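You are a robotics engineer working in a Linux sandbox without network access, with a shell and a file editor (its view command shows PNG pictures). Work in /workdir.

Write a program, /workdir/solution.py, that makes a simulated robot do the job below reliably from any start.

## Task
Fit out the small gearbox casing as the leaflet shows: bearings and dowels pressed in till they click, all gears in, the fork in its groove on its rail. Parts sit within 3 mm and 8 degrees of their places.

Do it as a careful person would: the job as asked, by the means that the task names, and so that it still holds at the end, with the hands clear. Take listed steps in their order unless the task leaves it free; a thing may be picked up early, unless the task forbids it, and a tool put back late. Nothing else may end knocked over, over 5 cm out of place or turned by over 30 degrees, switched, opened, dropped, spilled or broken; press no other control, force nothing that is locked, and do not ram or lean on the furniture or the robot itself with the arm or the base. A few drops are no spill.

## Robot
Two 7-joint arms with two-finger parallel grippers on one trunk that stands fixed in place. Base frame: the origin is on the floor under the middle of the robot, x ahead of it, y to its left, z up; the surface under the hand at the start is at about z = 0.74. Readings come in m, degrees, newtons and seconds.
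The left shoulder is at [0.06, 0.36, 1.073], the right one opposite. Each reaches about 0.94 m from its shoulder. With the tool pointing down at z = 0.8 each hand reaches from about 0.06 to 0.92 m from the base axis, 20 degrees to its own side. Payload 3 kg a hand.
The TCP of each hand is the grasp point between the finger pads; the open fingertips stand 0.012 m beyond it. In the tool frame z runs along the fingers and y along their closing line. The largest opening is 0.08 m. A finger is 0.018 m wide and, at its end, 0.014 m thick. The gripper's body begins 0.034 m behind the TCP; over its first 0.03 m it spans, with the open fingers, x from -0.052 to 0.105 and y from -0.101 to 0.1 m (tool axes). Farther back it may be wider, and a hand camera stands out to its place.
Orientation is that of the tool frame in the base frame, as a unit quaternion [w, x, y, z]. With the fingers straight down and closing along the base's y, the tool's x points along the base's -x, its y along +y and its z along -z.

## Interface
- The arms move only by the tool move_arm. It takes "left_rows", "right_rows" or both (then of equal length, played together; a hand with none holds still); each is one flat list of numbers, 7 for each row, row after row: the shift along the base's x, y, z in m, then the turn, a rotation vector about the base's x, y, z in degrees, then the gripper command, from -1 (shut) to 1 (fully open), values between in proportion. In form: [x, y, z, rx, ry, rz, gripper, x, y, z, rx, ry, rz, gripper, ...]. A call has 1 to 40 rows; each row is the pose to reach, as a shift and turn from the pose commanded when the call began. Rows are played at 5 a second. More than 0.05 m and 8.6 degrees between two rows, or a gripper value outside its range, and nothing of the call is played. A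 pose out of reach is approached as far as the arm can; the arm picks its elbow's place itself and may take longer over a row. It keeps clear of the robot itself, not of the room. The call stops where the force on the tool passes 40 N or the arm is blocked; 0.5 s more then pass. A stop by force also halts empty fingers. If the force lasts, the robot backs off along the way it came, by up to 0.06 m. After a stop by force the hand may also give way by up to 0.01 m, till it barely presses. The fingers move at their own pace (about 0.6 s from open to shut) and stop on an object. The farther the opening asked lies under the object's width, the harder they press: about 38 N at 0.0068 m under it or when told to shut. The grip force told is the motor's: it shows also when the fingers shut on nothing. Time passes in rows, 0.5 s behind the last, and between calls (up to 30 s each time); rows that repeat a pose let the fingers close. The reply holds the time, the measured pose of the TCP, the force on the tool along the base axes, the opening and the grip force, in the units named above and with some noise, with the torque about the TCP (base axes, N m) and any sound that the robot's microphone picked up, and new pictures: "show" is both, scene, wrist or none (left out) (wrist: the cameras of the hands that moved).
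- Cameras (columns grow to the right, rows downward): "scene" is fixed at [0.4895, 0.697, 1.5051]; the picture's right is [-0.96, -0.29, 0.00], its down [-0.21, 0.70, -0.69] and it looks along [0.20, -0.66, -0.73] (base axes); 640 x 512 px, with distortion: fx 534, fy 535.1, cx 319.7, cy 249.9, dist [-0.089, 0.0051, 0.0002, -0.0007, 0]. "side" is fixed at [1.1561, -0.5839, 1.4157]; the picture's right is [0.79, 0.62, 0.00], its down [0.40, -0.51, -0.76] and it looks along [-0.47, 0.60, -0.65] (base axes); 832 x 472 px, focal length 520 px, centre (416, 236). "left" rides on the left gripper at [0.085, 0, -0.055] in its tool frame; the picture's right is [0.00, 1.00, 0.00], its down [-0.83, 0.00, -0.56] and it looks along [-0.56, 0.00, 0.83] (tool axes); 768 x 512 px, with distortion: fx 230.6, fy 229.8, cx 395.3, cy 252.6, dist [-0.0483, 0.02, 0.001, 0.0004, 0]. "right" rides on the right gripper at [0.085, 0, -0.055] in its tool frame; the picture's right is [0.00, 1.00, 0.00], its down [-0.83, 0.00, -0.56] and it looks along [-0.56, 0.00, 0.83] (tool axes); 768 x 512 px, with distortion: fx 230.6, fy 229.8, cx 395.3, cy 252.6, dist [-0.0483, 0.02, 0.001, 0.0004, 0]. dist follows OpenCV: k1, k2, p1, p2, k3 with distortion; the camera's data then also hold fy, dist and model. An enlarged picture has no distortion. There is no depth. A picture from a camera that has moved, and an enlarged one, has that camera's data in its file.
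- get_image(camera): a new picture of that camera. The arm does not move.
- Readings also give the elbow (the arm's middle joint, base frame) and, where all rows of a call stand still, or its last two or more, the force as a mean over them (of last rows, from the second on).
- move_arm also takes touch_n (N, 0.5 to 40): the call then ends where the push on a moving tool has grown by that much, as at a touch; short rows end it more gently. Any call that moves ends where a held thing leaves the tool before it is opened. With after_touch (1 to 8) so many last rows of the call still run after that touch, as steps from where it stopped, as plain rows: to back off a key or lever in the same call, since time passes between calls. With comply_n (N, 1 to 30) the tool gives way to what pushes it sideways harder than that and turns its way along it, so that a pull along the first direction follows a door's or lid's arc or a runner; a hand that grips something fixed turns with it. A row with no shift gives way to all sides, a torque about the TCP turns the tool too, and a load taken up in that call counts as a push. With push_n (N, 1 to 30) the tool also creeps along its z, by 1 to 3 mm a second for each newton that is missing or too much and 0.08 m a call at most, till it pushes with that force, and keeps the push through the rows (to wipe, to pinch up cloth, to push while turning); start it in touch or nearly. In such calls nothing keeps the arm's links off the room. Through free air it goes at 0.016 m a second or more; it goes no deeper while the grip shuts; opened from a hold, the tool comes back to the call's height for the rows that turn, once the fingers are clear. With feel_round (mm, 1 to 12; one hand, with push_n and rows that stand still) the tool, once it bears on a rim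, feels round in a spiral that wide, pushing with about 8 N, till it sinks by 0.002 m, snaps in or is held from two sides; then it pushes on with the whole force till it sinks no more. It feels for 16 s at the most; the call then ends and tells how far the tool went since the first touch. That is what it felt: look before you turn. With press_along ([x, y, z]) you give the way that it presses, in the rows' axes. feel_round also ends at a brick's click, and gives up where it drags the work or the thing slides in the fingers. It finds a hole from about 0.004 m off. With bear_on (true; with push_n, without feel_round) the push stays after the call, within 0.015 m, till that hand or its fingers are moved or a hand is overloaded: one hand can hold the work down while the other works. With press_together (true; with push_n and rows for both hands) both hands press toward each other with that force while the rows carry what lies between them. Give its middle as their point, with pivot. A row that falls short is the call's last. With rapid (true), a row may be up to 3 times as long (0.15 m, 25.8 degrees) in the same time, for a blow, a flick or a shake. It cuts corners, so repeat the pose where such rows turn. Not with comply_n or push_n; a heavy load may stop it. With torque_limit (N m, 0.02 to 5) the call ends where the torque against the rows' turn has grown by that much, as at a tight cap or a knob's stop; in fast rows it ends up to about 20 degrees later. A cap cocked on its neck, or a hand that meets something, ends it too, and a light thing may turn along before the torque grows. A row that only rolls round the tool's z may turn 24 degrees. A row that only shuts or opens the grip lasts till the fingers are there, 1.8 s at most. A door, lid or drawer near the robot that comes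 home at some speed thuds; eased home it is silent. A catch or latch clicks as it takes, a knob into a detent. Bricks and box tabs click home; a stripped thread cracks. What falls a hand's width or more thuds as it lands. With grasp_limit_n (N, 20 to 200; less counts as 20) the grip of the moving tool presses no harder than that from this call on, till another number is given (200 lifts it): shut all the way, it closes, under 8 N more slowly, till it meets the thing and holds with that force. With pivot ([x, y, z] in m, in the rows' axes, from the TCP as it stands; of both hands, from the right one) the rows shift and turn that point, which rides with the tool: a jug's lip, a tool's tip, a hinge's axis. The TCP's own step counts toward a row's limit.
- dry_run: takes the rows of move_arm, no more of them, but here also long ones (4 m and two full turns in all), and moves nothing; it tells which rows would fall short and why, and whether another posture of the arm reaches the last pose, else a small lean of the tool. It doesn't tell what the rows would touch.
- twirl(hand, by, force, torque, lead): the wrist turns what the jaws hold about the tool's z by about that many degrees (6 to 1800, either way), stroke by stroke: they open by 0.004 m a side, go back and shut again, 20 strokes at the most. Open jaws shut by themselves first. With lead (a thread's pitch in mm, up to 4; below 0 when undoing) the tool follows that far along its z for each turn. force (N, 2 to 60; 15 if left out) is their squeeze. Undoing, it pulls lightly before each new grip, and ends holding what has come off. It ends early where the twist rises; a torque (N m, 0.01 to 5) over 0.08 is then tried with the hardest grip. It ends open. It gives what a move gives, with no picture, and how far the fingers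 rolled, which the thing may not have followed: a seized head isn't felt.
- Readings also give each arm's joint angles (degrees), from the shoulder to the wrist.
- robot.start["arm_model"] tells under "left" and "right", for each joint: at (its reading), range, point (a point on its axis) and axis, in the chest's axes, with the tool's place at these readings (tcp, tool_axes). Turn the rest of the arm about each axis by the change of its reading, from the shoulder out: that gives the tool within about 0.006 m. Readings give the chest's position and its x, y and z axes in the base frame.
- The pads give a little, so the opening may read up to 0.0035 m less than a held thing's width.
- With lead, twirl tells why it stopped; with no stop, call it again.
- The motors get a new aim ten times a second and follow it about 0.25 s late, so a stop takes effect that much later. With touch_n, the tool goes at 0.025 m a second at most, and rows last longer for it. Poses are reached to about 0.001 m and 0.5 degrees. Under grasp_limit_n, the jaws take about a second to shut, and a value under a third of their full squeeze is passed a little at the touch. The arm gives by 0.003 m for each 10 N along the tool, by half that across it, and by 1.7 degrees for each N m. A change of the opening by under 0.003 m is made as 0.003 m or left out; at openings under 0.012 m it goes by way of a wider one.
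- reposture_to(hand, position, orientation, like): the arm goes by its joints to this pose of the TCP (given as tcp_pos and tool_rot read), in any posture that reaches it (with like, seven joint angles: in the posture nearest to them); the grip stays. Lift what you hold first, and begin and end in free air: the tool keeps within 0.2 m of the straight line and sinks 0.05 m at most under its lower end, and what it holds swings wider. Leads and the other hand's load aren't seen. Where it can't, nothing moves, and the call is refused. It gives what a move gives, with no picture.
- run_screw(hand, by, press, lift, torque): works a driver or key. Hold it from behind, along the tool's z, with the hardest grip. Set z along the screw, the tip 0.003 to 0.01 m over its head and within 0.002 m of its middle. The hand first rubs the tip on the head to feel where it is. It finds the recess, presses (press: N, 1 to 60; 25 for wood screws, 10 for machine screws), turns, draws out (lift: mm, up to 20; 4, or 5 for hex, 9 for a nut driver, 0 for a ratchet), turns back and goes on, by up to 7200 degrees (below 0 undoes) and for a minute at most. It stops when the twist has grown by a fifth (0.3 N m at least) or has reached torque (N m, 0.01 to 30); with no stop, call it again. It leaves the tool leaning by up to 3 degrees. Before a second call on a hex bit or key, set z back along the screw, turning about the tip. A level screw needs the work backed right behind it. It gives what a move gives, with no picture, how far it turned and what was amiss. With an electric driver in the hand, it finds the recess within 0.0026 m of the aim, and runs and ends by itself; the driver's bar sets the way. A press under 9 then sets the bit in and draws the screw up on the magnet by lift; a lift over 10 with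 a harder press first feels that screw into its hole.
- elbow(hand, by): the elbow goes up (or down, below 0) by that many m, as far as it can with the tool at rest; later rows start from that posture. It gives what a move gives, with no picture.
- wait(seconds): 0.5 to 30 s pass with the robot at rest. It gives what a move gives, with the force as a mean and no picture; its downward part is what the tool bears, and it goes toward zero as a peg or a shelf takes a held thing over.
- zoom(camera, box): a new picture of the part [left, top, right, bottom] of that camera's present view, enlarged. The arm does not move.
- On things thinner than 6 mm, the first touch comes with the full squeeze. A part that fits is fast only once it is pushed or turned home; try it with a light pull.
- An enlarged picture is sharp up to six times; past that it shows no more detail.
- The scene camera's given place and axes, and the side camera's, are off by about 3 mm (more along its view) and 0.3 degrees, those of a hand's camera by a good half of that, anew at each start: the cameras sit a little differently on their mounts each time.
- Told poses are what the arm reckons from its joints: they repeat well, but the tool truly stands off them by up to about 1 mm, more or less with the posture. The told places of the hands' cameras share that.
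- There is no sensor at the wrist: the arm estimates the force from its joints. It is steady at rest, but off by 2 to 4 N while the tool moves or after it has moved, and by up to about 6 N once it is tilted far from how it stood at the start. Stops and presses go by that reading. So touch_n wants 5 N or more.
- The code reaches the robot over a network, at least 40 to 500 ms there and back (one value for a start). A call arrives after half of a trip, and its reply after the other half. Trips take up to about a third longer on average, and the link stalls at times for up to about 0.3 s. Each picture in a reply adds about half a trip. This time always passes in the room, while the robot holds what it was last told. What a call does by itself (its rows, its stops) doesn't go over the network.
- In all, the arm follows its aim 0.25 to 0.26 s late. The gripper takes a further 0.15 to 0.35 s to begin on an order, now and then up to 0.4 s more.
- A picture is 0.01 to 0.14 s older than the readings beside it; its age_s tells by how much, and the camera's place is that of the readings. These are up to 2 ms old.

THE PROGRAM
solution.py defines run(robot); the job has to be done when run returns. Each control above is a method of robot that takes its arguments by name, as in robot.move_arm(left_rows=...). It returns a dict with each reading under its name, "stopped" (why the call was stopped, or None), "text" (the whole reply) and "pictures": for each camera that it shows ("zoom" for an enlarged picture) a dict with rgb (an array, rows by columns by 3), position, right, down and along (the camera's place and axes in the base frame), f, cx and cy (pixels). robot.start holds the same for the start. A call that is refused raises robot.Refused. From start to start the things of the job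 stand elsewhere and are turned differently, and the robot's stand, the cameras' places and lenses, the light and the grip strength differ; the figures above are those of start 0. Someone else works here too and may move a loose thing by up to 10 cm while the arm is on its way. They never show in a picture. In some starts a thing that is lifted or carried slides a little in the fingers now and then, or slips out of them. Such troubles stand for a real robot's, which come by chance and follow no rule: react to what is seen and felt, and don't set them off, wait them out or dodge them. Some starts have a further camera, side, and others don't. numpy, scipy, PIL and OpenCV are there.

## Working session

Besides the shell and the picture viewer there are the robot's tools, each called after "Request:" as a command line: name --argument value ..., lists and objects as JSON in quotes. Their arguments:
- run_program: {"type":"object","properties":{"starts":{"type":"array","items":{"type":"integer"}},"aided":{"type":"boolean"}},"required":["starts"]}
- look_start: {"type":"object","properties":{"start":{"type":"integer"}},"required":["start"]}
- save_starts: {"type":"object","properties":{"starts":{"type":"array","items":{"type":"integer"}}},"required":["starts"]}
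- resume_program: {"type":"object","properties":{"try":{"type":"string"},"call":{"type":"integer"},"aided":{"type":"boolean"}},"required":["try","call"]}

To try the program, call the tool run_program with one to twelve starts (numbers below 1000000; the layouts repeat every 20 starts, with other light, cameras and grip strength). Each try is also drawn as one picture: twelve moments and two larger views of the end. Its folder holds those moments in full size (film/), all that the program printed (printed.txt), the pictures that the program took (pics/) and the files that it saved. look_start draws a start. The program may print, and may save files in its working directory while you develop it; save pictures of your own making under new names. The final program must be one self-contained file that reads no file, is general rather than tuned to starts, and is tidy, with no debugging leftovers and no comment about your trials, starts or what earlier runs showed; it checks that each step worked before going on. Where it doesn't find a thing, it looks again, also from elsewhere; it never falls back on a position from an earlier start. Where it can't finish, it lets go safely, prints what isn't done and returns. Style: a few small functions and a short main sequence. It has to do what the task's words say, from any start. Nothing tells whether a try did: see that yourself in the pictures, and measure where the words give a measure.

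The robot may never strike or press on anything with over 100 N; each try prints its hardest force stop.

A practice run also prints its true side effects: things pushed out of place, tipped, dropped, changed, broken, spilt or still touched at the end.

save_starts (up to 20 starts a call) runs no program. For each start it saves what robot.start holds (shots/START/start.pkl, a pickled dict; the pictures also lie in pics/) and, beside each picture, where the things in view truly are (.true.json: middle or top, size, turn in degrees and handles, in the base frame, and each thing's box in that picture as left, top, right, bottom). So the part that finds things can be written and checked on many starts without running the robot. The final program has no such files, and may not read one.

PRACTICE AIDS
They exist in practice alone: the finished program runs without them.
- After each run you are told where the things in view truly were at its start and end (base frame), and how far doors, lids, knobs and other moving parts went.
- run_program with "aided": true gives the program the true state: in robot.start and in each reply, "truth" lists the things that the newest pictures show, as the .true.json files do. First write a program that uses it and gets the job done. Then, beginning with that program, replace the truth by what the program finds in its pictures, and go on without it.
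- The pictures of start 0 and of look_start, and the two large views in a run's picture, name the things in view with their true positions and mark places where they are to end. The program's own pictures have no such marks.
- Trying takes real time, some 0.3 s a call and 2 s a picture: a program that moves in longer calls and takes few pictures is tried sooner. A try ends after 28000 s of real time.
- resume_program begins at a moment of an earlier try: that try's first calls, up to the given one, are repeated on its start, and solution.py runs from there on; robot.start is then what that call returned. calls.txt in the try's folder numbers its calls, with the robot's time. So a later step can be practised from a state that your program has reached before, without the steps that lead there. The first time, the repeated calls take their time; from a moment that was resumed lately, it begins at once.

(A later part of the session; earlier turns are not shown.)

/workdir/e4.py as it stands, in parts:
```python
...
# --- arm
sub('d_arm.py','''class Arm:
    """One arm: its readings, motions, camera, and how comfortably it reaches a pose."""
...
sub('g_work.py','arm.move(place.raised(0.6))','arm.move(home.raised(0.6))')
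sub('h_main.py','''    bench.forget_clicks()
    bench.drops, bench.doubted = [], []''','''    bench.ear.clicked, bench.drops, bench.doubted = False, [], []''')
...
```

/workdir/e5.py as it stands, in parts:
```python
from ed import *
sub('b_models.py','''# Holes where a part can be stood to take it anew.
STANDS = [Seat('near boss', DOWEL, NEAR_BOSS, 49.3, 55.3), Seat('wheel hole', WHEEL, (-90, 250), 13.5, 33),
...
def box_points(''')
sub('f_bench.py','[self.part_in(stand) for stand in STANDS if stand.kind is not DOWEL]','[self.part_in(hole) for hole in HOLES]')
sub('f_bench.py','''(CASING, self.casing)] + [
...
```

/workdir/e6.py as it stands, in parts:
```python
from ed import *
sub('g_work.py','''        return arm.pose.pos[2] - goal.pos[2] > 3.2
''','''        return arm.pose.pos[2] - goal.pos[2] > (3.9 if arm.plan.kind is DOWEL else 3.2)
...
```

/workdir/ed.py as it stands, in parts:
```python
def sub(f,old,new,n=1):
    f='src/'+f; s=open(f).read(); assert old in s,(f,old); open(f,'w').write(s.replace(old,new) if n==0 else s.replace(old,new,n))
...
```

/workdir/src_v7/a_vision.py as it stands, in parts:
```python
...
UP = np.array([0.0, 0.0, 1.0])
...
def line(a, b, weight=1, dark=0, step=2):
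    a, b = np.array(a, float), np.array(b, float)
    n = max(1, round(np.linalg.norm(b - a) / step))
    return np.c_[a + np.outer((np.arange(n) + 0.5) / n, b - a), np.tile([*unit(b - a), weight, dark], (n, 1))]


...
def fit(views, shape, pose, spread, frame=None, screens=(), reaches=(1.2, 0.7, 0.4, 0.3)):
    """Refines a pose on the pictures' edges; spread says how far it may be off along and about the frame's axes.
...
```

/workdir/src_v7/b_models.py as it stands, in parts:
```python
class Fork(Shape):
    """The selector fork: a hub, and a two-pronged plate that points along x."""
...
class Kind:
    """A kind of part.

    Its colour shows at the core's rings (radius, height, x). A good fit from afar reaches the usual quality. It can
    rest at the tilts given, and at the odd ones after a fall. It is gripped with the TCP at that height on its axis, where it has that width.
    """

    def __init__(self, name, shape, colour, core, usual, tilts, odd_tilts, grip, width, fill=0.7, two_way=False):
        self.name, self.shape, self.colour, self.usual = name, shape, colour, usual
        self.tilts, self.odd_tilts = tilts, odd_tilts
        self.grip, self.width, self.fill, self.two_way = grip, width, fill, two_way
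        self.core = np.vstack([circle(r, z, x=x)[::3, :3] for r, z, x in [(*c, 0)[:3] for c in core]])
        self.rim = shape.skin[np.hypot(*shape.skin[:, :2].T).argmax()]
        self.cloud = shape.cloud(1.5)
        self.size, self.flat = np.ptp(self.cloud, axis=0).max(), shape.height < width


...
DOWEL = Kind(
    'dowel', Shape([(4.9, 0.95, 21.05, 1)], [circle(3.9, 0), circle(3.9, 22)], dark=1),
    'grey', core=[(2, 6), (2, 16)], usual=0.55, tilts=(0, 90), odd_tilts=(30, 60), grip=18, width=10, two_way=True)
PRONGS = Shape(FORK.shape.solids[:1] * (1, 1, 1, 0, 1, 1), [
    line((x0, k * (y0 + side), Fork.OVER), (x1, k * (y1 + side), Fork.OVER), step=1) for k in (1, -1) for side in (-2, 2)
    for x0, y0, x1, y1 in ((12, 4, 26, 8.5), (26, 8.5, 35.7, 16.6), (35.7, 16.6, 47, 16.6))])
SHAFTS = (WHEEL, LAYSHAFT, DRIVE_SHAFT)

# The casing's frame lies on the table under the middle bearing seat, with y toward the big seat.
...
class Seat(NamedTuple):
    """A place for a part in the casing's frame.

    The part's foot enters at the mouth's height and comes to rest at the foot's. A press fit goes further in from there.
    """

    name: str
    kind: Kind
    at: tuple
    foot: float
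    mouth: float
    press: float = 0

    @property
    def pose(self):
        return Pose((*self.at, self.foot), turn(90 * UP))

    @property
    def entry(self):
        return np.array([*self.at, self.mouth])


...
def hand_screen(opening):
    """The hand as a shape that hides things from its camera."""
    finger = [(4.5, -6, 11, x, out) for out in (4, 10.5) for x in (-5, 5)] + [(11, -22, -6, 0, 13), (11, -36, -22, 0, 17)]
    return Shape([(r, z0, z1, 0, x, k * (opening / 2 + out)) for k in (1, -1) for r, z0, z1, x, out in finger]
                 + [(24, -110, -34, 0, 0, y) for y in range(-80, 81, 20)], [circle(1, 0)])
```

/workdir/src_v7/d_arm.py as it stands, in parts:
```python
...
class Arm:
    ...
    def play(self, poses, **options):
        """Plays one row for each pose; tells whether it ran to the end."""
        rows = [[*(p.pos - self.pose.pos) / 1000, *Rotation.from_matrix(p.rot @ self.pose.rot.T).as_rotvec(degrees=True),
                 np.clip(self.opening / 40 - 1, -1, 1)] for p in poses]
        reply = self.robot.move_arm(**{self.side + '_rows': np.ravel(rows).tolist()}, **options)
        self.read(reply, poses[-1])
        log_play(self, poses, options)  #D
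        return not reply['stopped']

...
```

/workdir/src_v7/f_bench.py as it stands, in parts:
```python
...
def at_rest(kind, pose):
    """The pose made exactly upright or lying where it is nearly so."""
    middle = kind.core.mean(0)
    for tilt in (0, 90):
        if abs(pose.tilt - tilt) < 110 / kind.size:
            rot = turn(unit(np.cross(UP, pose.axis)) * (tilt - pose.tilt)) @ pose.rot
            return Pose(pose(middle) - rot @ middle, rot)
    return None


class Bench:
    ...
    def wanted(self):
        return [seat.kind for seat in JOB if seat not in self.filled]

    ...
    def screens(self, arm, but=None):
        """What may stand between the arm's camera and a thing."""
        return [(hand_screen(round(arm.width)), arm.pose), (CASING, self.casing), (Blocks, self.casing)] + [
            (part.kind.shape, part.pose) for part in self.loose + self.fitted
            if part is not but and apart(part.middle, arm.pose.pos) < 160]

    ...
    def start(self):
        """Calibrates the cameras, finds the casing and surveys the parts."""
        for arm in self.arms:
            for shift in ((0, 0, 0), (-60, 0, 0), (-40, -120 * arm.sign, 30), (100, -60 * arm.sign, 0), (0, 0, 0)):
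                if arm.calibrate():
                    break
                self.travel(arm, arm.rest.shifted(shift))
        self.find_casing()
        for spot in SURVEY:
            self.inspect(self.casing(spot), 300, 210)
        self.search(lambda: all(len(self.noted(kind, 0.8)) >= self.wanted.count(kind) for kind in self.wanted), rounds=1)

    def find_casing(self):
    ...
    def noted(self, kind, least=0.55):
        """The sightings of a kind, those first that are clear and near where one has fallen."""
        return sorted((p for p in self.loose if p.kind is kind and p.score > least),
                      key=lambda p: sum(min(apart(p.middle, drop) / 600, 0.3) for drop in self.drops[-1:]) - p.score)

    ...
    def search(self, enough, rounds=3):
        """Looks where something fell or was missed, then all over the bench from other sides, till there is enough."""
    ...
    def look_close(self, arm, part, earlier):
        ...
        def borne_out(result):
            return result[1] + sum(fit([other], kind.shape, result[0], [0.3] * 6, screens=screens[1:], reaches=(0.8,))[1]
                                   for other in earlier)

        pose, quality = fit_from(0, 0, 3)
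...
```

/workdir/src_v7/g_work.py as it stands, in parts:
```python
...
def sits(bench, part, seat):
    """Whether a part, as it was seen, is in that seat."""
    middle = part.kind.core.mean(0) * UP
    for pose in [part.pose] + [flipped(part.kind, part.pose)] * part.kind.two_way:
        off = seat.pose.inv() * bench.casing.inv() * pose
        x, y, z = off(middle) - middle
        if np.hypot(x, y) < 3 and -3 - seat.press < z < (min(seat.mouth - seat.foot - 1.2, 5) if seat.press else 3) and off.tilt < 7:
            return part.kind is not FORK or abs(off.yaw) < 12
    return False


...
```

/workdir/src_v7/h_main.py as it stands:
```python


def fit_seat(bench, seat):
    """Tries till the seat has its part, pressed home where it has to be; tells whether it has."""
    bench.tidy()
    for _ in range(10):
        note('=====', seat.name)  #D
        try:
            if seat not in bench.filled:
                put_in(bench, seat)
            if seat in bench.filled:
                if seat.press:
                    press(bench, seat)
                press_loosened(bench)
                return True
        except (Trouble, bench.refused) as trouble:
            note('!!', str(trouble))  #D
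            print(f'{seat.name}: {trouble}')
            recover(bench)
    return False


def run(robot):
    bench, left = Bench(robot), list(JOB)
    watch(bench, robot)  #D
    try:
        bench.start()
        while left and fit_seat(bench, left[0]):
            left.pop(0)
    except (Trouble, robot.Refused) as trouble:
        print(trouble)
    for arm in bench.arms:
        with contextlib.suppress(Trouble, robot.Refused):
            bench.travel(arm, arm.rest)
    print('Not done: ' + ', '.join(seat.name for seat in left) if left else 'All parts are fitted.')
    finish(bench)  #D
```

```bash
cd /workdir; cat > e7.py <<'E'
from ed import *
sub('b_models.py','''    Its colour shows at the core's rings (radius, height, x). A good fit from afar reaches the usual quality. It can
    rest at the tilts given, and at the odd ones after a fall. It is gripped with the TCP at that height on its axis, where it has that width.
''','''    Its colour shows at the core's rings (radius, height, x). A good fit from afar reaches the usual quality. It can
    rest at the tilts given, and at the odd ones after a fall. It is gripped with the TCP at that height on its axis,
    where it has that width.
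''')
sub('b_models.py','''    line((x0, k * (y0 + side), Fork.OVER), (x1, k * (y1 + side), Fork.OVER), step=1) for k in (1, -1) for side in (-2, 2)
    for x0, y0, x1, y1 in ((12, 4, 26, 8.5), (26, 8.5, 35.7, 16.6), (35.7, 16.6, 47, 16.6))])
''','''    line((x0, k * (y0 + side), Fork.OVER), (x1, k * (y1 + side), Fork.OVER), step=1)
    for k in (1, -1) for side in (-2, 2)
    for x0, y0, x1, y1 in ((12, 4, 26, 8.5), (26, 8.5, 35.7, 16.6), (35.7, 16.6, 47, 16.6))])
''')
sub('b_models.py',"    The part's foot enters at the mouth's height and comes to rest at the foot's. A press fit goes further in from there.",
 "    The part's foot enters at the mouth's height and comes to rest at the foot's. A press fit then goes further in.")
sub('b_models.py','''    finger = [(4.5, -6, 11, x, out) for out in (4, 10.5) for x in (-5, 5)] + [(11, -22, -6, 0, 13), (11, -36, -22, 0, 17)]
''','''    tip = [(4.5, -6, 11, x, out) for out in (4, 10.5) for x in (-5, 5)]
    finger = tip + [(11, -22, -6, 0, 13), (11, -36, -22, 0, 17)]
''')
sub('d_arm.py','''        rows = [[*(p.pos - self.pose.pos) / 1000, *Rotation.from_matrix(p.rot @ self.pose.rot.T).as_rotvec(degrees=True),
                 np.clip(self.opening / 40 - 1, -1, 1)] for p in poses]
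''','''        shifts = [(p.pos - self.pose.pos) / 1000 for p in poses]
        turns = Rotation.from_matrix([p.rot @ self.pose.rot.T for p in poses]).as_rotvec(degrees=True)
        rows = np.c_[shifts, turns, np.full(len(poses), np.clip(self.opening / 40 - 1, -1, 1))]
''')
sub('d_arm.py',"np.ravel(rows).tolist()","rows.ravel().tolist()")
sub('f_bench.py','''        self.search(lambda: all(len(self.noted(kind, 0.8)) >= self.wanted.count(kind) for kind in self.wanted), rounds=1)
''','''        wanted = self.wanted
        self.search(lambda: all(len(self.noted(kind, 0.8)) >= wanted.count(kind) for kind in wanted), rounds=1)
''')
sub('f_bench.py','''            return result[1] + sum(fit([other], kind.shape, result[0], [0.3] * 6, screens=screens[1:], reaches=(0.8,))[1]
                                   for other in earlier)
''','''            checks = [fit([old], kind.shape, result[0], [0.3] * 6, None, screens[1:], (0.8,)) for old in earlier]
            return sum(map(by_quality, [result, *checks]))
''')
sub('g_work.py','''    middle = part.kind.core.mean(0) * UP
    for pose in [part.pose]''','''    middle = part.kind.core.mean(0) * UP
    highest = min(seat.mouth - seat.foot - 1.2, 5) if seat.press else 3
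    for pose in [part.pose]''')
sub('g_work.py',"-3 - seat.press < z < (min(seat.mouth - seat.foot - 1.2, 5) if seat.press else 3) and","-3 - seat.press < z < highest and")
sub('f_bench.py',"if abs(pose.tilt - tilt) < 110 / kind.size:","if abs(pose.tilt - tilt) < (10 if kind is DOWEL else 110 / kind.size):")
sub('h_main.py',"for _ in range(10):","for _ in range(14):")
E
python e7.py; python build.py; grep -n '.\{121,\}' src/[a-h]_*.py | grep -v '#D$'; python tab.py | cut -c1-200 | head -30
```

```text
1864 lines
ring magnet 20 0:(-77,-2,17) y-132 t0 | 1:(-98,-157,17) y155 t0 | 2:(10,-182,17) y139 t0 | 3:(-74,74,17) y-66 t0 | 4:(-80,53,17) y-150 t0 | 5:(-75,-86,17) y-73 t0 | 6:(-95,-121,17) y-115 t0 | 7:(-80,-

final drive wheel 20 0:(-5,373,32) y78 t38 | 1:(-22,375,32) y104 t38 | 2:(-25,353,35) y-90 t0 | 3:(-55,255,49) y-90 t0 | 4:(-54,319,49) y-133 t1 | 5:(-55,255,49) y-90 t0 | 6:(-89,364,32) y34 t38 | 7:(

two-gear layshaft 20 0:(50,175,51) y-90 t0 | 1:(-107,93,49) y-58 t0 | 2:(109,181,49) y120 t0 | 3:(50,175,51) y-90 t0 | 4:(50,175,51) y-90 t0 | 5:(110,176,50) y28 t8 | 6:(-109,-8,49) y-170 t0 | 7:(50,1

reverse gear 20 0:(85,-170,18) y-90 t0 | 1:(105,-179,18) y72 t0 | 2:(61,-178,18) y-153 t0 | 3:(82,-188,18) y2 t0 | 4:(85,-170,18) y-90 t0 | 5:(-85,-18,18) y-23 t0 | 6:(78,-157,18) y-147 t0 | 7:(93,-18

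grooved drive shaft 20 0:(60,265,64) y-90 t0 | 1:(73,339,50) y-135 t0 | 2:(73,334,50) y118 t0 | 3:(5,354,50) y117 t0 | 4:(45,517,17) y5 t86 | 5:(-38,349,50) y93 t0 | 6:(38,354,50) y91 t0 | 7:(0,333,50

bronze selector fork 20 0:(27,-356,11) y147 t18 | 1:(36,-243,23) y-115 t18 | 2:(36,-337,14) y-92 t1 | 3:(101,-293,22) y170 t18 | 4:(20,-373,11) y16 t18 | 5:(15,-336,14) y-146 t1 | 6:(-8,-337,11) y11 t

selector rail 20 0:(-60,165,57) y-90 t0 | 1:(-60,165,57) y-90 t0 | 2:(-60,165,57) y-90 t0 | 3:(-60,165,57) y-90 t0 | 4:(-60,165,57) y-90 t0 | 5:(-60,165,57) y-90 t0 | 6:(-60,165,57) y-90 t0 | 7:(-60,1

red-sealed bearing 20 0:(-91,-138,18) y-170 t0 | 1:(20,-170,18) y-90 t0 | 2:(-89,0,18) y-1 t0 | 3:(-88,-27,18) y176 t0 | 4:(-95,-25,18) y-101 t0 | 5:(-97,70,18) y55 t0 | 6:(20,-170,18) y-90 t0 | 7:(-9

small sealed bearing 40 0:(-93,-81,17) y162 t0 | 0:(-35,-190,17) y-90 t0 | 1:(-83,3,17) y140 t0 | 1:(-85,-206,17) y75 t0 | 2:(-101,-210,17) y-176 t0 | 2:(-109,113,17) y-51 t0 | 3:(-91,-130,17) y-138 t

locating dowel 40 0:(87,-377,5) y-57 t90 | 0:(-60,-348,5) y-17 t90 | 1:(-16,-238,17) y60 t90 | 1:(61,-340,5) y61 t90 | 2:(-53,-370,5) y-107 t90 | 2:(83,-287,17) y20 t90 | 3:(-13,-404,5) y128 t90 | 3:(

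casing parts board 20 0:(690,0,756) y-90 t0 | 1:(540,50,756) y-90 t0 | 2:(590,-50,756) y-90 t0 | 3:(640,50,756) y-90 t0 | 4:(540,20,756) y-90 t0 | 5:(590,50,756) y-90 t0 | 6:(590,50,756) y-90 t0 | 7:(

small gearbox casing 20 0:(33,1,45) y-90 t0 | 1:(33,1,45) y-90 t0 | 2:(33,1,45) y-90 t0 | 3:(33,1,45) y-90 t0 | 4:(33,1,45) y-90 t0 | 5:(33,1,45) y-90 t0 | 6:(33,1,45) y-90 t0 | 7:(33,1,45) y-90 t0 | 

gearbox leaflet 8 1:(337,-65,133) y-84 t0 | 4:(292,-114,133) y-96 t0 | 9:(314,-70,133) y-89 t0 | 11:(322,-40,133) y-101 t0 | 14:(343,-13,133) y-90 t0 | 16:(338,2,133) y-94 t0 | 18:(289,-92,133) y-97 t
```

Request:
run_program --starts '[160,161,162,163,165,166,167,169,173,177,178,179]' --aided true

```text
start 160: the program ran to its end; ended at 554 s after 347 calls; force stops 0; side effects: none; picture: runs/028_start160/film.png
truly, at the start (base frame, m): ring magnet middle [0.613, -0.002, 0.757], turned -132.0 degrees; final drive wheel middle [0.685, 0.373, 0.772], turned 78.0 degrees; two-gear layshaft middle [0.74, 0.175, 0.791], turned -90.0 degrees; reverse gear middle [0.775, -0.17, 0.758], turned -90.0 degrees; grooved drive shaft middle [0.75, 0.265, 0.804], turned -90.0 degrees; bronze selector fork middle [0.717, -0.356, 0.751], turned 147.0 degrees; selector rail middle [0.63, 0.165, 0.797], turned -90.0 degrees; red-sealed bearing middle [0.599, -0.138, 0.758], turned -170.0 degrees; small sealed bearing middle [0.597, -0.081, 0.757], turned 162.0 degrees; small sealed bearing middle [0.655, -0.19, 0.757], turned -90.0 degrees; locating dowel middle [0.777, -0.376, 0.745], turned -57.0 degrees; locating dowel middle [0.63, -0.348, 0.745], turned -17.0 degrees; casing parts board middle [0.69, 0.0, 0.756], turned -90.0 degrees; small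 gearbox casing middle [0.723, 0.001, 0.785], turned -90.0 degrees
truly, at the end (base frame, m): ring magnet middle [0.682, -0.017, 0.773], turned -135.0 degrees; final drive wheel middle [0.726, 0.057, 0.797], turned 62.0 degrees; two-gear layshaft middle [0.725, 0.005, 0.799], turned -90.0 degrees; reverse gear middle [0.76, -0.041, 0.807], turned 15.0 degrees; grooved drive shaft middle [0.725, -0.041, 0.812], turned -91.0 degrees; bronze selector fork middle [0.725, -0.063, 0.826], turned -90.0 degrees; selector rail middle [0.725, -0.083, 0.817], turned -135.0 degrees; red-sealed bearing middle [0.726, 0.057, 0.774], turned 130.0 degrees; small sealed bearing middle [0.726, 0.005, 0.775], turned 101.0 degrees; small sealed bearing middle [0.725, -0.041, 0.775], turned -103.0 degrees; locating dowel middle [0.788, 0.091, 0.797], turned -159.0 degrees; locating dowel middle [0.67, -0.098, 0.797], turned -154.0 degrees
third bearing: the small bearing is no longer where it was seen
All parts are fitted.
fitted 12 clock 553.6 cpu 61 calls 345

start 161: the program ran to its end; ended at 593 s after 369 calls; force stops 0; side effects: none; picture: runs/028_start161/film.png
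truly, at the start (base frame, m): ring magnet middle [0.442, -0.107, 0.757], turned 155.0 degrees; final drive wheel middle [0.518, 0.425, 0.772], turned 104.0 degrees; two-gear layshaft middle [0.433, 0.143, 0.789], turned -58.0 degrees; reverse gear middle [0.645, -0.129, 0.758], turned 72.0 degrees; grooved drive shaft middle [0.613, 0.389, 0.79], turned -135.0 degrees; bronze selector fork middle [0.576, -0.193, 0.763], turned -115.0 degrees; selector rail middle [0.48, 0.215, 0.797], turned -90.0 degrees; red-sealed bearing middle [0.56, -0.12, 0.758], turned -90.0 degrees; small sealed bearing middle [0.457, 0.053, 0.757], turned 140.0 degrees; small sealed bearing middle [0.455, -0.156, 0.757], turned 75.0 degrees; locating dowel middle [0.524, -0.188, 0.757], turned 60.0 degrees; locating dowel middle [0.601, -0.29, 0.745], turned 61.0 degrees; casing parts board middle [0.54, 0.05, 0.756], turned -90.0 degrees; small gearbox casing middle [0.573, 0.051, 0.785], turned -90.0 degrees; gearbox leaflet middle [0.877, -0.015, 0.873], turned -84.0 degrees
truly, at the end (base frame, m): ring magnet middle [0.533, 0.033, 0.773], turned 155.0 degrees; final drive wheel middle [0.575, 0.107, 0.797], turned 102.0 degrees; two-gear layshaft middle [0.575, 0.055, 0.799], turned -57.0 degrees; reverse gear middle [0.61, 0.009, 0.807], turned 177.0 degrees; grooved drive shaft middle [0.575, 0.009, 0.812], turned -136.0 degrees; bronze selector fork middle [0.575, -0.013, 0.826], turned -90.0 degrees; selector rail middle [0.575, -0.033, 0.817], turned -45.0 degrees; red-sealed bearing middle [0.575, 0.107, 0.774], turned -150.0 degrees; small sealed bearing middle [0.575, 0.009, 0.775], turned 125.0 degrees; small sealed bearing middle [0.575, 0.055, 0.775], turned 75.0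 degrees; locating dowel middle [0.637, 0.141, 0.797], turned -18.0 degrees; locating dowel middle [0.519, -0.049, 0.797], turned 68.0 degrees
All parts are fitted.
fitted 12 clock 593.0 cpu 75 calls 367

start 162: the program ran to its end; ended at 563 s after 353 calls; force stops 0; side effects: none; picture: runs/028_start162/film.png
truly, at the start (base frame, m): ring magnet middle [0.6, -0.232, 0.757], turned 139.0 degrees; final drive wheel middle [0.565, 0.303, 0.775], turned -90.0 degrees; two-gear layshaft middle [0.699, 0.131, 0.789], turned 120.0 degrees; reverse gear middle [0.651, -0.228, 0.758], turned -153.0 degrees; grooved drive shaft middle [0.663, 0.284, 0.79], turned 118.0 degrees; bronze selector fork middle [0.626, -0.387, 0.754], turned -92.0 degrees; selector rail middle [0.53, 0.115, 0.797], turned -90.0 degrees; red-sealed bearing middle [0.501, -0.05, 0.758], turned -1.0 degrees; small sealed bearing middle [0.489, -0.26, 0.757], turned -176.0 degrees; small sealed bearing middle [0.481, 0.063, 0.757], turned -51.0 degrees; locating dowel middle [0.537, -0.42, 0.745], turned -107.0 degrees; locating dowel middle [0.673, -0.337, 0.757], turned 20.0 degrees; small gearbox casing middle [0.623, -0.049, 0.785], turned -90.0 degrees; casing parts board middle [0.59, -0.05, 0.756], turned -90.0 degrees
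truly, at the end (base frame, m): ring magnet middle [0.583, -0.067, 0.773], turned 124.0 degrees; final drive wheel middle [0.626, 0.007, 0.797], turned -90.0 degrees; two-gear layshaft middle [0.625, -0.045, 0.799], turned 120.0 degrees; reverse gear middle [0.659, -0.09, 0.807], turned -32.0 degrees; grooved drive shaft middle [0.625, -0.091, 0.812], turned 117.0 degrees; bronze selector fork middle [0.625, -0.113, 0.826], turned -90.0 degrees; selector rail middle [0.626, -0.132, 0.817], turned -135.0 degrees; red-sealed bearing middle [0.625, 0.007, 0.774], turned -106.0 degrees; small sealed bearing middle [0.625, -0.091, 0.775], turned -177.0 degrees; small sealed bearing middle [0.625, -0.045, 0.775], turned -21.0 degrees; locating dowel middle [0.57, -0.149, 0.797], turned 11.0 degrees; locating dowel middle [0.687, 0.041, 0.797], turned 61.0 degrees
All parts are fitted.
fitted 12 clock 562.7 cpu 78 calls 351

start 163: the program ran to its end; ended at 656 s after 388 calls; force stops 0; side effects: none; picture: runs/028_start163/film.png
truly, at the start (base frame, m): ring magnet middle [0.566, 0.124, 0.757], turned -66.0 degrees; final drive wheel middle [0.585, 0.305, 0.789], turned -90.0 degrees; two-gear layshaft middle [0.69, 0.225, 0.791], turned -90.0 degrees; reverse gear middle [0.722, -0.138, 0.758], turned 2.0 degrees; grooved drive shaft middle [0.645, 0.404, 0.79], turned 117.0 degrees; bronze selector fork middle [0.741, -0.243, 0.762], turned 170.0 degrees; selector rail middle [0.58, 0.215, 0.797], turned -90.0 degrees; red-sealed bearing middle [0.552, 0.023, 0.758], turned 176.0 degrees; small sealed bearing middle [0.549, -0.08, 0.757], turned -138.0 degrees; small sealed bearing middle [0.657, -0.119, 0.757], turned -52.0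 degrees; locating dowel middle [0.627, -0.354, 0.745], turned 128.0 degrees; locating dowel middle [0.568, -0.298, 0.745], turned -69.0 degrees; casing parts board middle [0.64, 0.05, 0.756], turned -90.0 degrees; small gearbox casing middle [0.673, 0.051, 0.785], turned -90.0 degrees
truly, at the end (base frame, m): ring magnet middle [0.633, 0.033, 0.773], turned -82.0 degrees; final drive wheel middle [0.675, 0.107, 0.797], turned -90.0 degrees; two-gear layshaft middle [0.675, 0.055, 0.799], turned -90.0 degrees; reverse gear middle [0.71, 0.009, 0.807], turned 107.0 degrees; grooved drive shaft middle [0.676, 0.009, 0.812], turned 117.0 degrees; bronze selector fork middle [0.675, -0.013, 0.826], turned -90.0 degrees; selector rail middle [0.675, -0.033, 0.817], turned -136.0 degrees; red-sealed bearing middle [0.675, 0.107, 0.774], turned 70.0 degrees; small sealed bearing middle [0.675, 0.009, 0.775], turned -122.0 degrees; small sealed bearing middle [0.675, 0.055, 0.775], turned -21.0 degrees; locating dowel middle [0.62, -0.049, 0.797], turned -31.0 degrees; locating dowel middle [0.737, 0.141, 0.797], turned -150.0 degrees
middle bearing: the small bearing is no longer where it was seen
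selector fork: the hand was stopped on its way
far dowel: the hand was stopped on its way
All parts are fitted.
fitted 12 clock 655.6 cpu 80 calls 385

start 165: the program ran to its end; ended at 721 s after 423 calls; force stops 1, the hardest at 40 N; side effects: none; picture: runs/028_start165/film.png
truly, at the start (base frame, m): ring magnet middle [0.515, -0.036, 0.757], turned -73.0 degrees; final drive wheel middle [0.535, 0.305, 0.789], turned -90.0 degrees; two-gear layshaft middle [0.7, 0.226, 0.79], turned 28.0 degrees; reverse gear middle [0.505, 0.032, 0.758], turned -23.0 degrees; grooved drive shaft middle [0.552, 0.399, 0.79], turned 93.0 degrees; bronze selector fork middle [0.605, -0.286, 0.754], turned -146.0 degrees; selector rail middle [0.53, 0.215, 0.797], turned -90.0 degrees; red-sealed bearing middle [0.493, 0.12, 0.758], turned 55.0 degrees; small sealed bearing middle [0.488, -0.141, 0.757], turned -113.0 degrees; small sealed bearing middle [0.588, -0.15, 0.757], turned -13.0 degrees; locating dowel middle [0.547, -0.187, 0.757], turned 90.0 degrees; locating dowel middle [0.609, -0.227, 0.757], turned -14.0 degrees; casing parts board middle [0.59, 0.05, 0.756], turned -90.0 degrees; small gearbox casing middle [0.623, 0.051, 0.785], turned -90.0 degrees
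truly, at the end (base frame, m): ring magnet middle [0.582, 0.033, 0.773], turned -73.0 degrees; final drive wheel middle [0.625, 0.108, 0.796], turned -89.0 degrees; two-gear layshaft middle [0.632, 0.042, 0.801], turned -152.0 degrees; reverse gear middle [0.66, 0.009, 0.807], turned -98.0 degrees; grooved drive shaft middle [0.625, 0.008, 0.812], turned 96.0 degrees; bronze selector fork middle [0.625, -0.014, 0.826], turned -89.0 degrees; selector rail middle [0.625, -0.033, 0.817], turned -136.0 degrees; red-sealed bearing middle [0.625, 0.107, 0.774], turned -50.0 degrees; small sealed bearing middle [0.625, 0.009, 0.775], turned -72.0 degrees; small sealed bearing middle [0.625, 0.055, 0.775], turned 47.0 degrees; locating dowel middle [0.569, -0.049, 0.797], turned -62.0 degrees; locating dowel middle [0.687, 0.141, 0.797], turned 83.0 degrees
middle bearing: the hand was stopped on its way
All parts are fitted.
fitted 12 clock 721.0 cpu 82 calls 418

start 166: the program ran to its end; ended at 703 s after 392 calls; force stops 0; side effects: none; picture: runs/028_start166/film.png
truly, at the start (base frame, m): ring magnet middle [0.495, -0.071, 0.757], turned -115.0 degrees; final drive wheel middle [0.501, 0.414, 0.772], turned 34.0 degrees; two-gear layshaft middle [0.481, 0.042, 0.789], turned -170.0 degrees; reverse gear middle [0.668, -0.107, 0.758], turned -147.0 degrees; grooved drive shaft middle [0.628, 0.404, 0.79], turned 91.0 degrees; bronze selector fork middle [0.582, -0.287, 0.751], turned 11.0 degrees; selector rail middle [0.53, 0.215, 0.797], turned -90.0 degrees; red-sealed bearing middle [0.61, -0.12, 0.758], turned -90.0 degrees; small sealed bearing middle [0.5, -0.14, 0.757], turned -90.0 degrees; small sealed bearing middle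 [0.555, -0.14, 0.757], turned -90.0 degrees; locating dowel middle [0.697, -0.337, 0.745], turned -13.0 degrees; locating dowel middle [0.649, -0.219, 0.757], turned -68.0 degrees; casing parts board middle [0.59, 0.05, 0.756], turned -90.0 degrees; small gearbox casing middle [0.623, 0.051, 0.785], turned -90.0 degrees
truly, at the end (base frame, m): ring magnet middle [0.582, 0.033, 0.773], turned -85.0 degrees; final drive wheel middle [0.625, 0.107, 0.797], turned 34.0 degrees; two-gear layshaft middle [0.625, 0.055, 0.799], turned -170.0 degrees; reverse gear middle [0.659, 0.009, 0.807], turned -27.0 degrees; grooved drive shaft middle [0.625, 0.009, 0.812], turned 92.0 degrees; bronze selector fork middle [0.625, -0.012, 0.826], turned -90.0 degrees; selector rail middle [0.625, -0.032, 0.817], turned -135.0 degrees; red-sealed bearing middle [0.625, 0.107, 0.774], turned 170.0 degrees; small sealed bearing middle [0.625, 0.009, 0.775], turned -90.0 degrees; small sealed bearing middle [0.625, 0.055, 0.775], turned -30.0 degrees; locating dowel middle [0.569, -0.049, 0.797], turned -157.0 degrees; locating dowel middle [0.687, 0.141, 0.797], turned 85.0 degrees
red bearing: the red bearing is no longer where it was seen
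third bearing: the hand was stopped on its way
drive shaft: the hand was stopped on its way
All parts are fitted.
fitted 12 clock 702.9 cpu 86 calls 388

start 167: the program ran to its end; ended at 793 s after 375 calls; force stops 0; side effects: none; picture: runs/028_start167/film.png
truly, at the start (base frame, m): ring magnet middle [0.56, -0.198, 0.757], turned 141.0 degrees; final drive wheel middle [0.585, 0.155, 0.789], turned -90.0 degrees; two-gear layshaft middle [0.69, 0.075, 0.791], turned -90.0 degrees; reverse gear middle [0.733, -0.287, 0.758], turned 78.0 degrees; grooved drive shaft middle [0.64, 0.233, 0.79], turned 141.0 degrees; bronze selector fork middle [0.682, -0.379, 0.763], turned 35.0 degrees; selector rail middle [0.58, 0.065, 0.797], turned -90.0 degrees; red-sealed bearing middle [0.549, -0.099, 0.758], turned 76.0 degrees; small sealed bearing middle [0.55, -0.29, 0.757], turned -90.0 degrees; small sealed bearing middle [0.661, -0.277, 0.757], turned -35.0 degrees; locating dowel middle [0.63, -0.346, 0.757], turned -177.0 degrees; locating dowel middle [0.638, -0.447, 0.745], turned -118.0 degrees; casing parts board middle [0.64, -0.1, 0.756], turned -90.0 degrees; small gearbox casing middle [0.673, -0.099, 0.785], turned -90.0 degrees
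truly, at the end (base frame, m): ring magnet middle [0.632, -0.117, 0.773], turned 141.0 degrees; final drive wheel middle [0.675, -0.042, 0.797], turned -89.0 degrees; two-gear layshaft middle [0.675, -0.095, 0.799], turned -135.0 degrees; reverse gear middle [0.709, -0.141, 0.807], turned -178.0 degrees; grooved drive shaft middle [0.675, -0.141, 0.812], turned 139.0 degrees; bronze selector fork middle [0.675, -0.162, 0.826], turned -89.0 degrees; selector rail middle [0.675, -0.182, 0.817], turned -55.0 degrees; red-sealed bearing middle [0.675, -0.043, 0.774], turned 150.0 degrees; small sealed bearing middle [0.675, -0.141, 0.775], turned -134.0 degrees; small sealed bearing middle [0.675, -0.095, 0.775], turned -9.0 degrees; locating dowel middle [0.619, -0.199, 0.797], turned 12.0 degrees; locating dowel middle [0.738, -0.009, 0.797], turned 15.0 degrees
middle bearing: the small bearing is no longer where it was seen
layshaft: the hand was stopped on its way
All parts are fitted.
fitted 12 clock 793.0 cpu 83 calls 373

start 169: the program ran to its end; ended at 714 s after 390 calls; force stops 0; side effects: none; picture: runs/028_start169/film.png
truly, at the start (base frame, m): ring magnet middle [0.415, 0.006, 0.757], turned 88.0 degrees; final drive wheel middle [0.377, 0.405, 0.788], turned -30.0 degrees; two-gear layshaft middle [0.385, 0.145, 0.789], turned 103.0 degrees; reverse gear middle [0.593, -0.108, 0.758], turned -96.0 degrees; grooved drive shaft middle [0.519, 0.448, 0.79], turned -155.0 degrees; bronze selector fork middle [0.548, -0.236, 0.754], turned -103.0 degrees; selector rail middle [0.43, 0.265, 0.797], turned -90.0 degrees; red-sealed bearing middle [0.51, -0.07, 0.758], turned -90.0 degrees; small sealed bearing middle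 [0.408, -0.098, 0.757], turned 77.0 degrees; small sealed bearing middle [0.455, -0.09, 0.757], turned -90.0 degrees; locating dowel middle [0.599, -0.17, 0.757], turned 162.0 degrees; locating dowel middle [0.456, -0.199, 0.757], turned 73.0 degrees; casing parts board middle [0.49, 0.1, 0.756], turned -90.0 degrees; small gearbox casing middle [0.523, 0.101, 0.785], turned -90.0 degrees; gearbox leaflet middle [0.804, 0.03, 0.873], turned -89.0 degrees
truly, at the end (base frame, m): ring magnet middle [0.483, 0.083, 0.773], turned 88.0 degrees; final drive wheel middle [0.525, 0.157, 0.797], turned -29.0 degrees; two-gear layshaft middle [0.525, 0.105, 0.799], turned 104.0 degrees; reverse gear middle [0.56, 0.059, 0.807], turned 9.0 degrees; grooved drive shaft middle [0.525, 0.059, 0.812], turned -156.0 degrees; bronze selector fork middle [0.525, 0.037, 0.826], turned -91.0 degrees; selector rail middle [0.525, 0.017, 0.817], turned -165.0 degrees; red-sealed bearing middle [0.525, 0.157, 0.774], turned 135.0 degrees; small sealed bearing middle [0.525, 0.105, 0.775], turned 17.0 degrees; small sealed bearing middle [0.525, 0.059, 0.775], turned -135.0 degrees; locating dowel middle [0.588, 0.191, 0.797], turned 168.0 degrees; locating dowel middle [0.469, 0.001, 0.797], turned -97.0 degrees; casing parts board middle [0.49, 0.1, 0.756], turned -90.0 degrees
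All parts are fitted.
fitted 12 clock 713.4 cpu 70 calls 386

start 173: the program ran to its end; ended at 573 s after 347 calls; force stops 0; side effects: none; picture: runs/028_start173/film.png
truly, at the start (base frame, m): ring magnet middle [0.552, -0.054, 0.757], turned -93.0 degrees; final drive wheel middle [0.585, 0.255, 0.789], turned -90.0 degrees; two-gear layshaft middle [0.539, 0.061, 0.789], turned 60.0 degrees; reverse gear middle [0.548, -0.122, 0.758], turned 143.0 degrees; grooved drive shaft middle [0.59, 0.344, 0.79], turned 136.0 degrees; bronze selector fork middle [0.721, -0.336, 0.754], turned -14.0 degrees; selector rail middle [0.58, 0.165, 0.797], turned -90.0 degrees; red-sealed bearing middle [0.734, -0.191, 0.758], turned -11.0 degrees; small sealed bearing middle [0.55, -0.19, 0.757], turned -90.0 degrees; small sealed bearing middle [0.605, -0.19, 0.757], turned -90.0 degrees; locating dowel middle [0.549, -0.316, 0.757], turned -8.0 degrees; locating dowel middle [0.593, -0.348, 0.745], turned -27.0 degrees; casing parts board middle [0.64, 0.0, 0.756], turned -90.0 degrees; small gearbox casing middle [0.673, 0.001, 0.785], turned -90.0 degrees
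truly, at the end (base frame, m): ring magnet middle [0.633, -0.017, 0.773], turned -63.0 degrees; final drive wheel middle [0.676, 0.057, 0.797], turned -90.0 degrees; two-gear layshaft middle [0.675, 0.006, 0.799], turned 36.0 degrees; reverse gear middle [0.71, -0.04, 0.807], turned -112.0 degrees; grooved drive shaft middle [0.676, -0.04, 0.812], turned 134.0 degrees; bronze selector fork middle [0.675, -0.062, 0.826], turned -90.0 degrees; selector rail middle [0.676, -0.082, 0.817], turned -135.0 degrees; red-sealed bearing middle [0.675, 0.057, 0.774], turned 62.0 degrees; small sealed bearing middle [0.675, -0.041, 0.775], turned -46.0 degrees; small sealed bearing middle [0.675, 0.005, 0.775], turned -30.0 degrees; locating dowel middle [0.737, 0.091, 0.797], turned -142.0 degrees; locating dowel middle [0.619, -0.098, 0.797], turned -173.0 degrees
layshaft: the layshaft is no longer where it was seen
All parts are fitted.
fitted 12 clock 573.4 cpu 71 calls 345

start 177: the program ran to its end; ended at 614 s after 372 calls; force stops 0; side effects: none; picture: runs/028_start177/film.png
truly, at the start (base frame, m): ring magnet middle [0.6, -0.075, 0.757], turned -90.0 degrees; final drive wheel middle [0.706, 0.361, 0.775], turned 121.0 degrees; two-gear layshaft middle [0.74, 0.175, 0.791], turned -90.0 degrees; reverse gear middle [0.779, -0.191, 0.758], turned -54.0 degrees; grooved drive shaft middle [0.75, 0.265, 0.804], turned -90.0 degrees; bronze selector fork middle [0.727, -0.334, 0.754], turned 176.0 degrees; selector rail middle [0.63, 0.165, 0.797], turned -90.0 degrees; red-sealed bearing middle [0.71, -0.17, 0.758], turned -90.0 degrees; small sealed bearing middle [0.602, -0.155, 0.757], turned 124.0 degrees; small sealed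 bearing middle [0.588, -0.004, 0.757], turned 105.0 degrees; locating dowel middle [0.8, -0.236, 0.757], turned -80.0 degrees; locating dowel middle [0.655, -0.27, 0.763], turned -90.0 degrees; small gearbox casing middle [0.723, 0.001, 0.785], turned -90.0 degrees; casing parts board middle [0.69, 0.0, 0.756], turned -90.0 degrees
truly, at the end (base frame, m): ring magnet middle [0.683, -0.016, 0.773], turned -89.0 degrees; final drive wheel middle [0.726, 0.057, 0.797], turned 121.0 degrees; two-gear layshaft middle [0.725, 0.005, 0.799], turned -90.0 degrees; reverse gear middle [0.759, -0.041, 0.807], turned 66.0 degrees; grooved drive shaft middle [0.725, -0.041, 0.812], turned -90.0 degrees; bronze selector fork middle [0.725, -0.062, 0.826], turned -91.0 degrees; selector rail middle [0.725, -0.082, 0.817], turned -45.0 degrees; red-sealed bearing middle [0.725, 0.057, 0.774], turned 30.0 degrees; small sealed bearing middle [0.725, 0.005, 0.775], turned 65.0 degrees; small sealed bearing middle [0.725, -0.041, 0.775], turned 60.0 degrees; locating dowel middle [0.67, -0.099, 0.797], turned 43.0 degrees; locating dowel middle [0.788, 0.091, 0.797], turned -81.0 degrees
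All parts are fitted.
fitted 12 clock 614.1 cpu 58 calls 370

start 178: the program ran to its end; ended at 629 s after 369 calls; force stops 0; side effects: none; picture: runs/028_start178/film.png
truly, at the start (base frame, m): ring magnet middle [0.54, -0.053, 0.757], turned 84.0 degrees; final drive wheel middle [0.707, 0.426, 0.772], turned -9.0 degrees; two-gear layshaft middle [0.69, 0.245, 0.791], turned -90.0 degrees; reverse gear middle [0.535, 0.105, 0.758], turned -155.0 degrees; grooved drive shaft middle [0.7, 0.335, 0.804], turned -90.0 degrees; bronze selector fork middle [0.635, -0.299, 0.751], turned 4.0 degrees; selector rail middle [0.58, 0.235, 0.797], turned -90.0 degrees; red-sealed bearing middle [0.706, -0.108, 0.758], turned -146.0 degrees; small sealed bearing middle [0.55, -0.12, 0.757], turned -90.0 degrees; small sealed bearing middle [0.605, -0.12, 0.757], turned -90.0 degrees; locating dowel middle [0.688, -0.161, 0.757], turned 128.0 degrees; locating dowel middle [0.738, -0.278, 0.745], turned 95.0 degrees; casing parts board middle [0.64, 0.07, 0.756], turned -90.0 degrees; small gearbox casing middle [0.673, 0.071, 0.785], turned -90.0 degrees; gearbox leaflet middle [0.929, -0.022, 0.873], turned -97.0 degrees
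truly, at the end (base frame, m): ring magnet middle [0.632, 0.053, 0.773], turned 83.0 degrees; final drive wheel middle [0.675, 0.127, 0.797], turned -14.0 degrees; two-gear layshaft middle [0.675, 0.075, 0.799], turned -90.0 degrees; reverse gear middle [0.709, 0.029, 0.807], turned 123.0 degrees; grooved drive shaft middle [0.675, 0.029, 0.812], turned -90.0 degrees; bronze selector fork middle [0.675, 0.007, 0.826], turned -90.0 degrees; selector rail middle [0.675, -0.012, 0.817], turned -135.0 degrees; red-sealed bearing middle [0.675, 0.127, 0.774], turned -61.0 degrees; small sealed bearing middle [0.675, 0.029, 0.775], turned -135.0 degrees; small sealed bearing middle [0.675, 0.075, 0.775], turned -150.0 degrees; locating dowel middle [0.737, 0.161, 0.797], turned 39.0 degrees; locating dowel middle [0.619, -0.029, 0.797], turned -7.0 degrees
red bearing: the hand was stopped on its way
far dowel: the dowel is no longer where it was seen
All parts are fitted.
fitted 12 clock 629.3 cpu 63 calls 366

start 179: the program ran to its end; ended at 569 s after 369 calls; force stops 0; side effects: none; picture: runs/028_start179/film.png
truly, at the start (base frame, m): ring magnet middle [0.412, -0.097, 0.757], turned 46.0 degrees; final drive wheel middle [0.379, 0.263, 0.787], turned 59.0 degrees; two-gear layshaft middle [0.54, 0.125, 0.791], turned -90.0 degrees; reverse gear middle [0.575, -0.22, 0.758], turned -90.0 degrees; grooved drive shaft middle [0.496, 0.285, 0.79], turned -58.0 degrees; bronze selector fork middle [0.456, -0.403, 0.751], turned 35.0 degrees; selector rail middle [0.43, 0.115, 0.797], turned -90.0 degrees; red-sealed bearing middle [0.507, -0.235, 0.758], turned -19.0 degrees; small sealed bearing middle [0.393, -0.192, 0.757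], turned -17.0 degrees; small sealed bearing middle [0.443, -0.248, 0.757], turned 52.0 degrees; locating dowel middle [0.602, -0.309, 0.757], turned 63.0 degrees; locating dowel middle [0.51, -0.33, 0.757], turned -111.0 degrees; casing parts board middle [0.49, -0.05, 0.756], turned -90.0 degrees; small gearbox casing middle [0.523, -0.049, 0.785], turned -90.0 degrees; gearbox leaflet middle [0.828, -0.108, 0.873], turned -100.0 degrees
truly, at the end (base frame, m): ring magnet middle [0.483, -0.067, 0.773], turned 46.0 degrees; final drive wheel middle [0.525, 0.007, 0.797], turned 60.0 degrees; two-gear layshaft middle [0.525, -0.045, 0.799], turned -86.0 degrees; reverse gear middle [0.559, -0.091, 0.807], turned 15.0 degrees; grooved drive shaft middle [0.525, -0.091, 0.812], turned -58.0 degrees; bronze selector fork middle [0.525, -0.113, 0.826], turned -90.0 degrees; selector rail middle [0.525, -0.133, 0.817], turned -135.0 degrees; red-sealed bearing middle [0.525, 0.007, 0.774], turned 27.0 degrees; small sealed bearing middle [0.525, -0.091, 0.775], turned -173.0 degrees; small sealed bearing middle [0.525, -0.045, 0.775], turned -143.0 degrees; locating dowel middle [0.469, -0.149, 0.797], turned 52.0 degrees; locating dowel middle [0.587, 0.041, 0.797], turned -129.0 degrees
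All parts are fitted.
fitted 12 clock 569.1 cpu 86 calls 367
```

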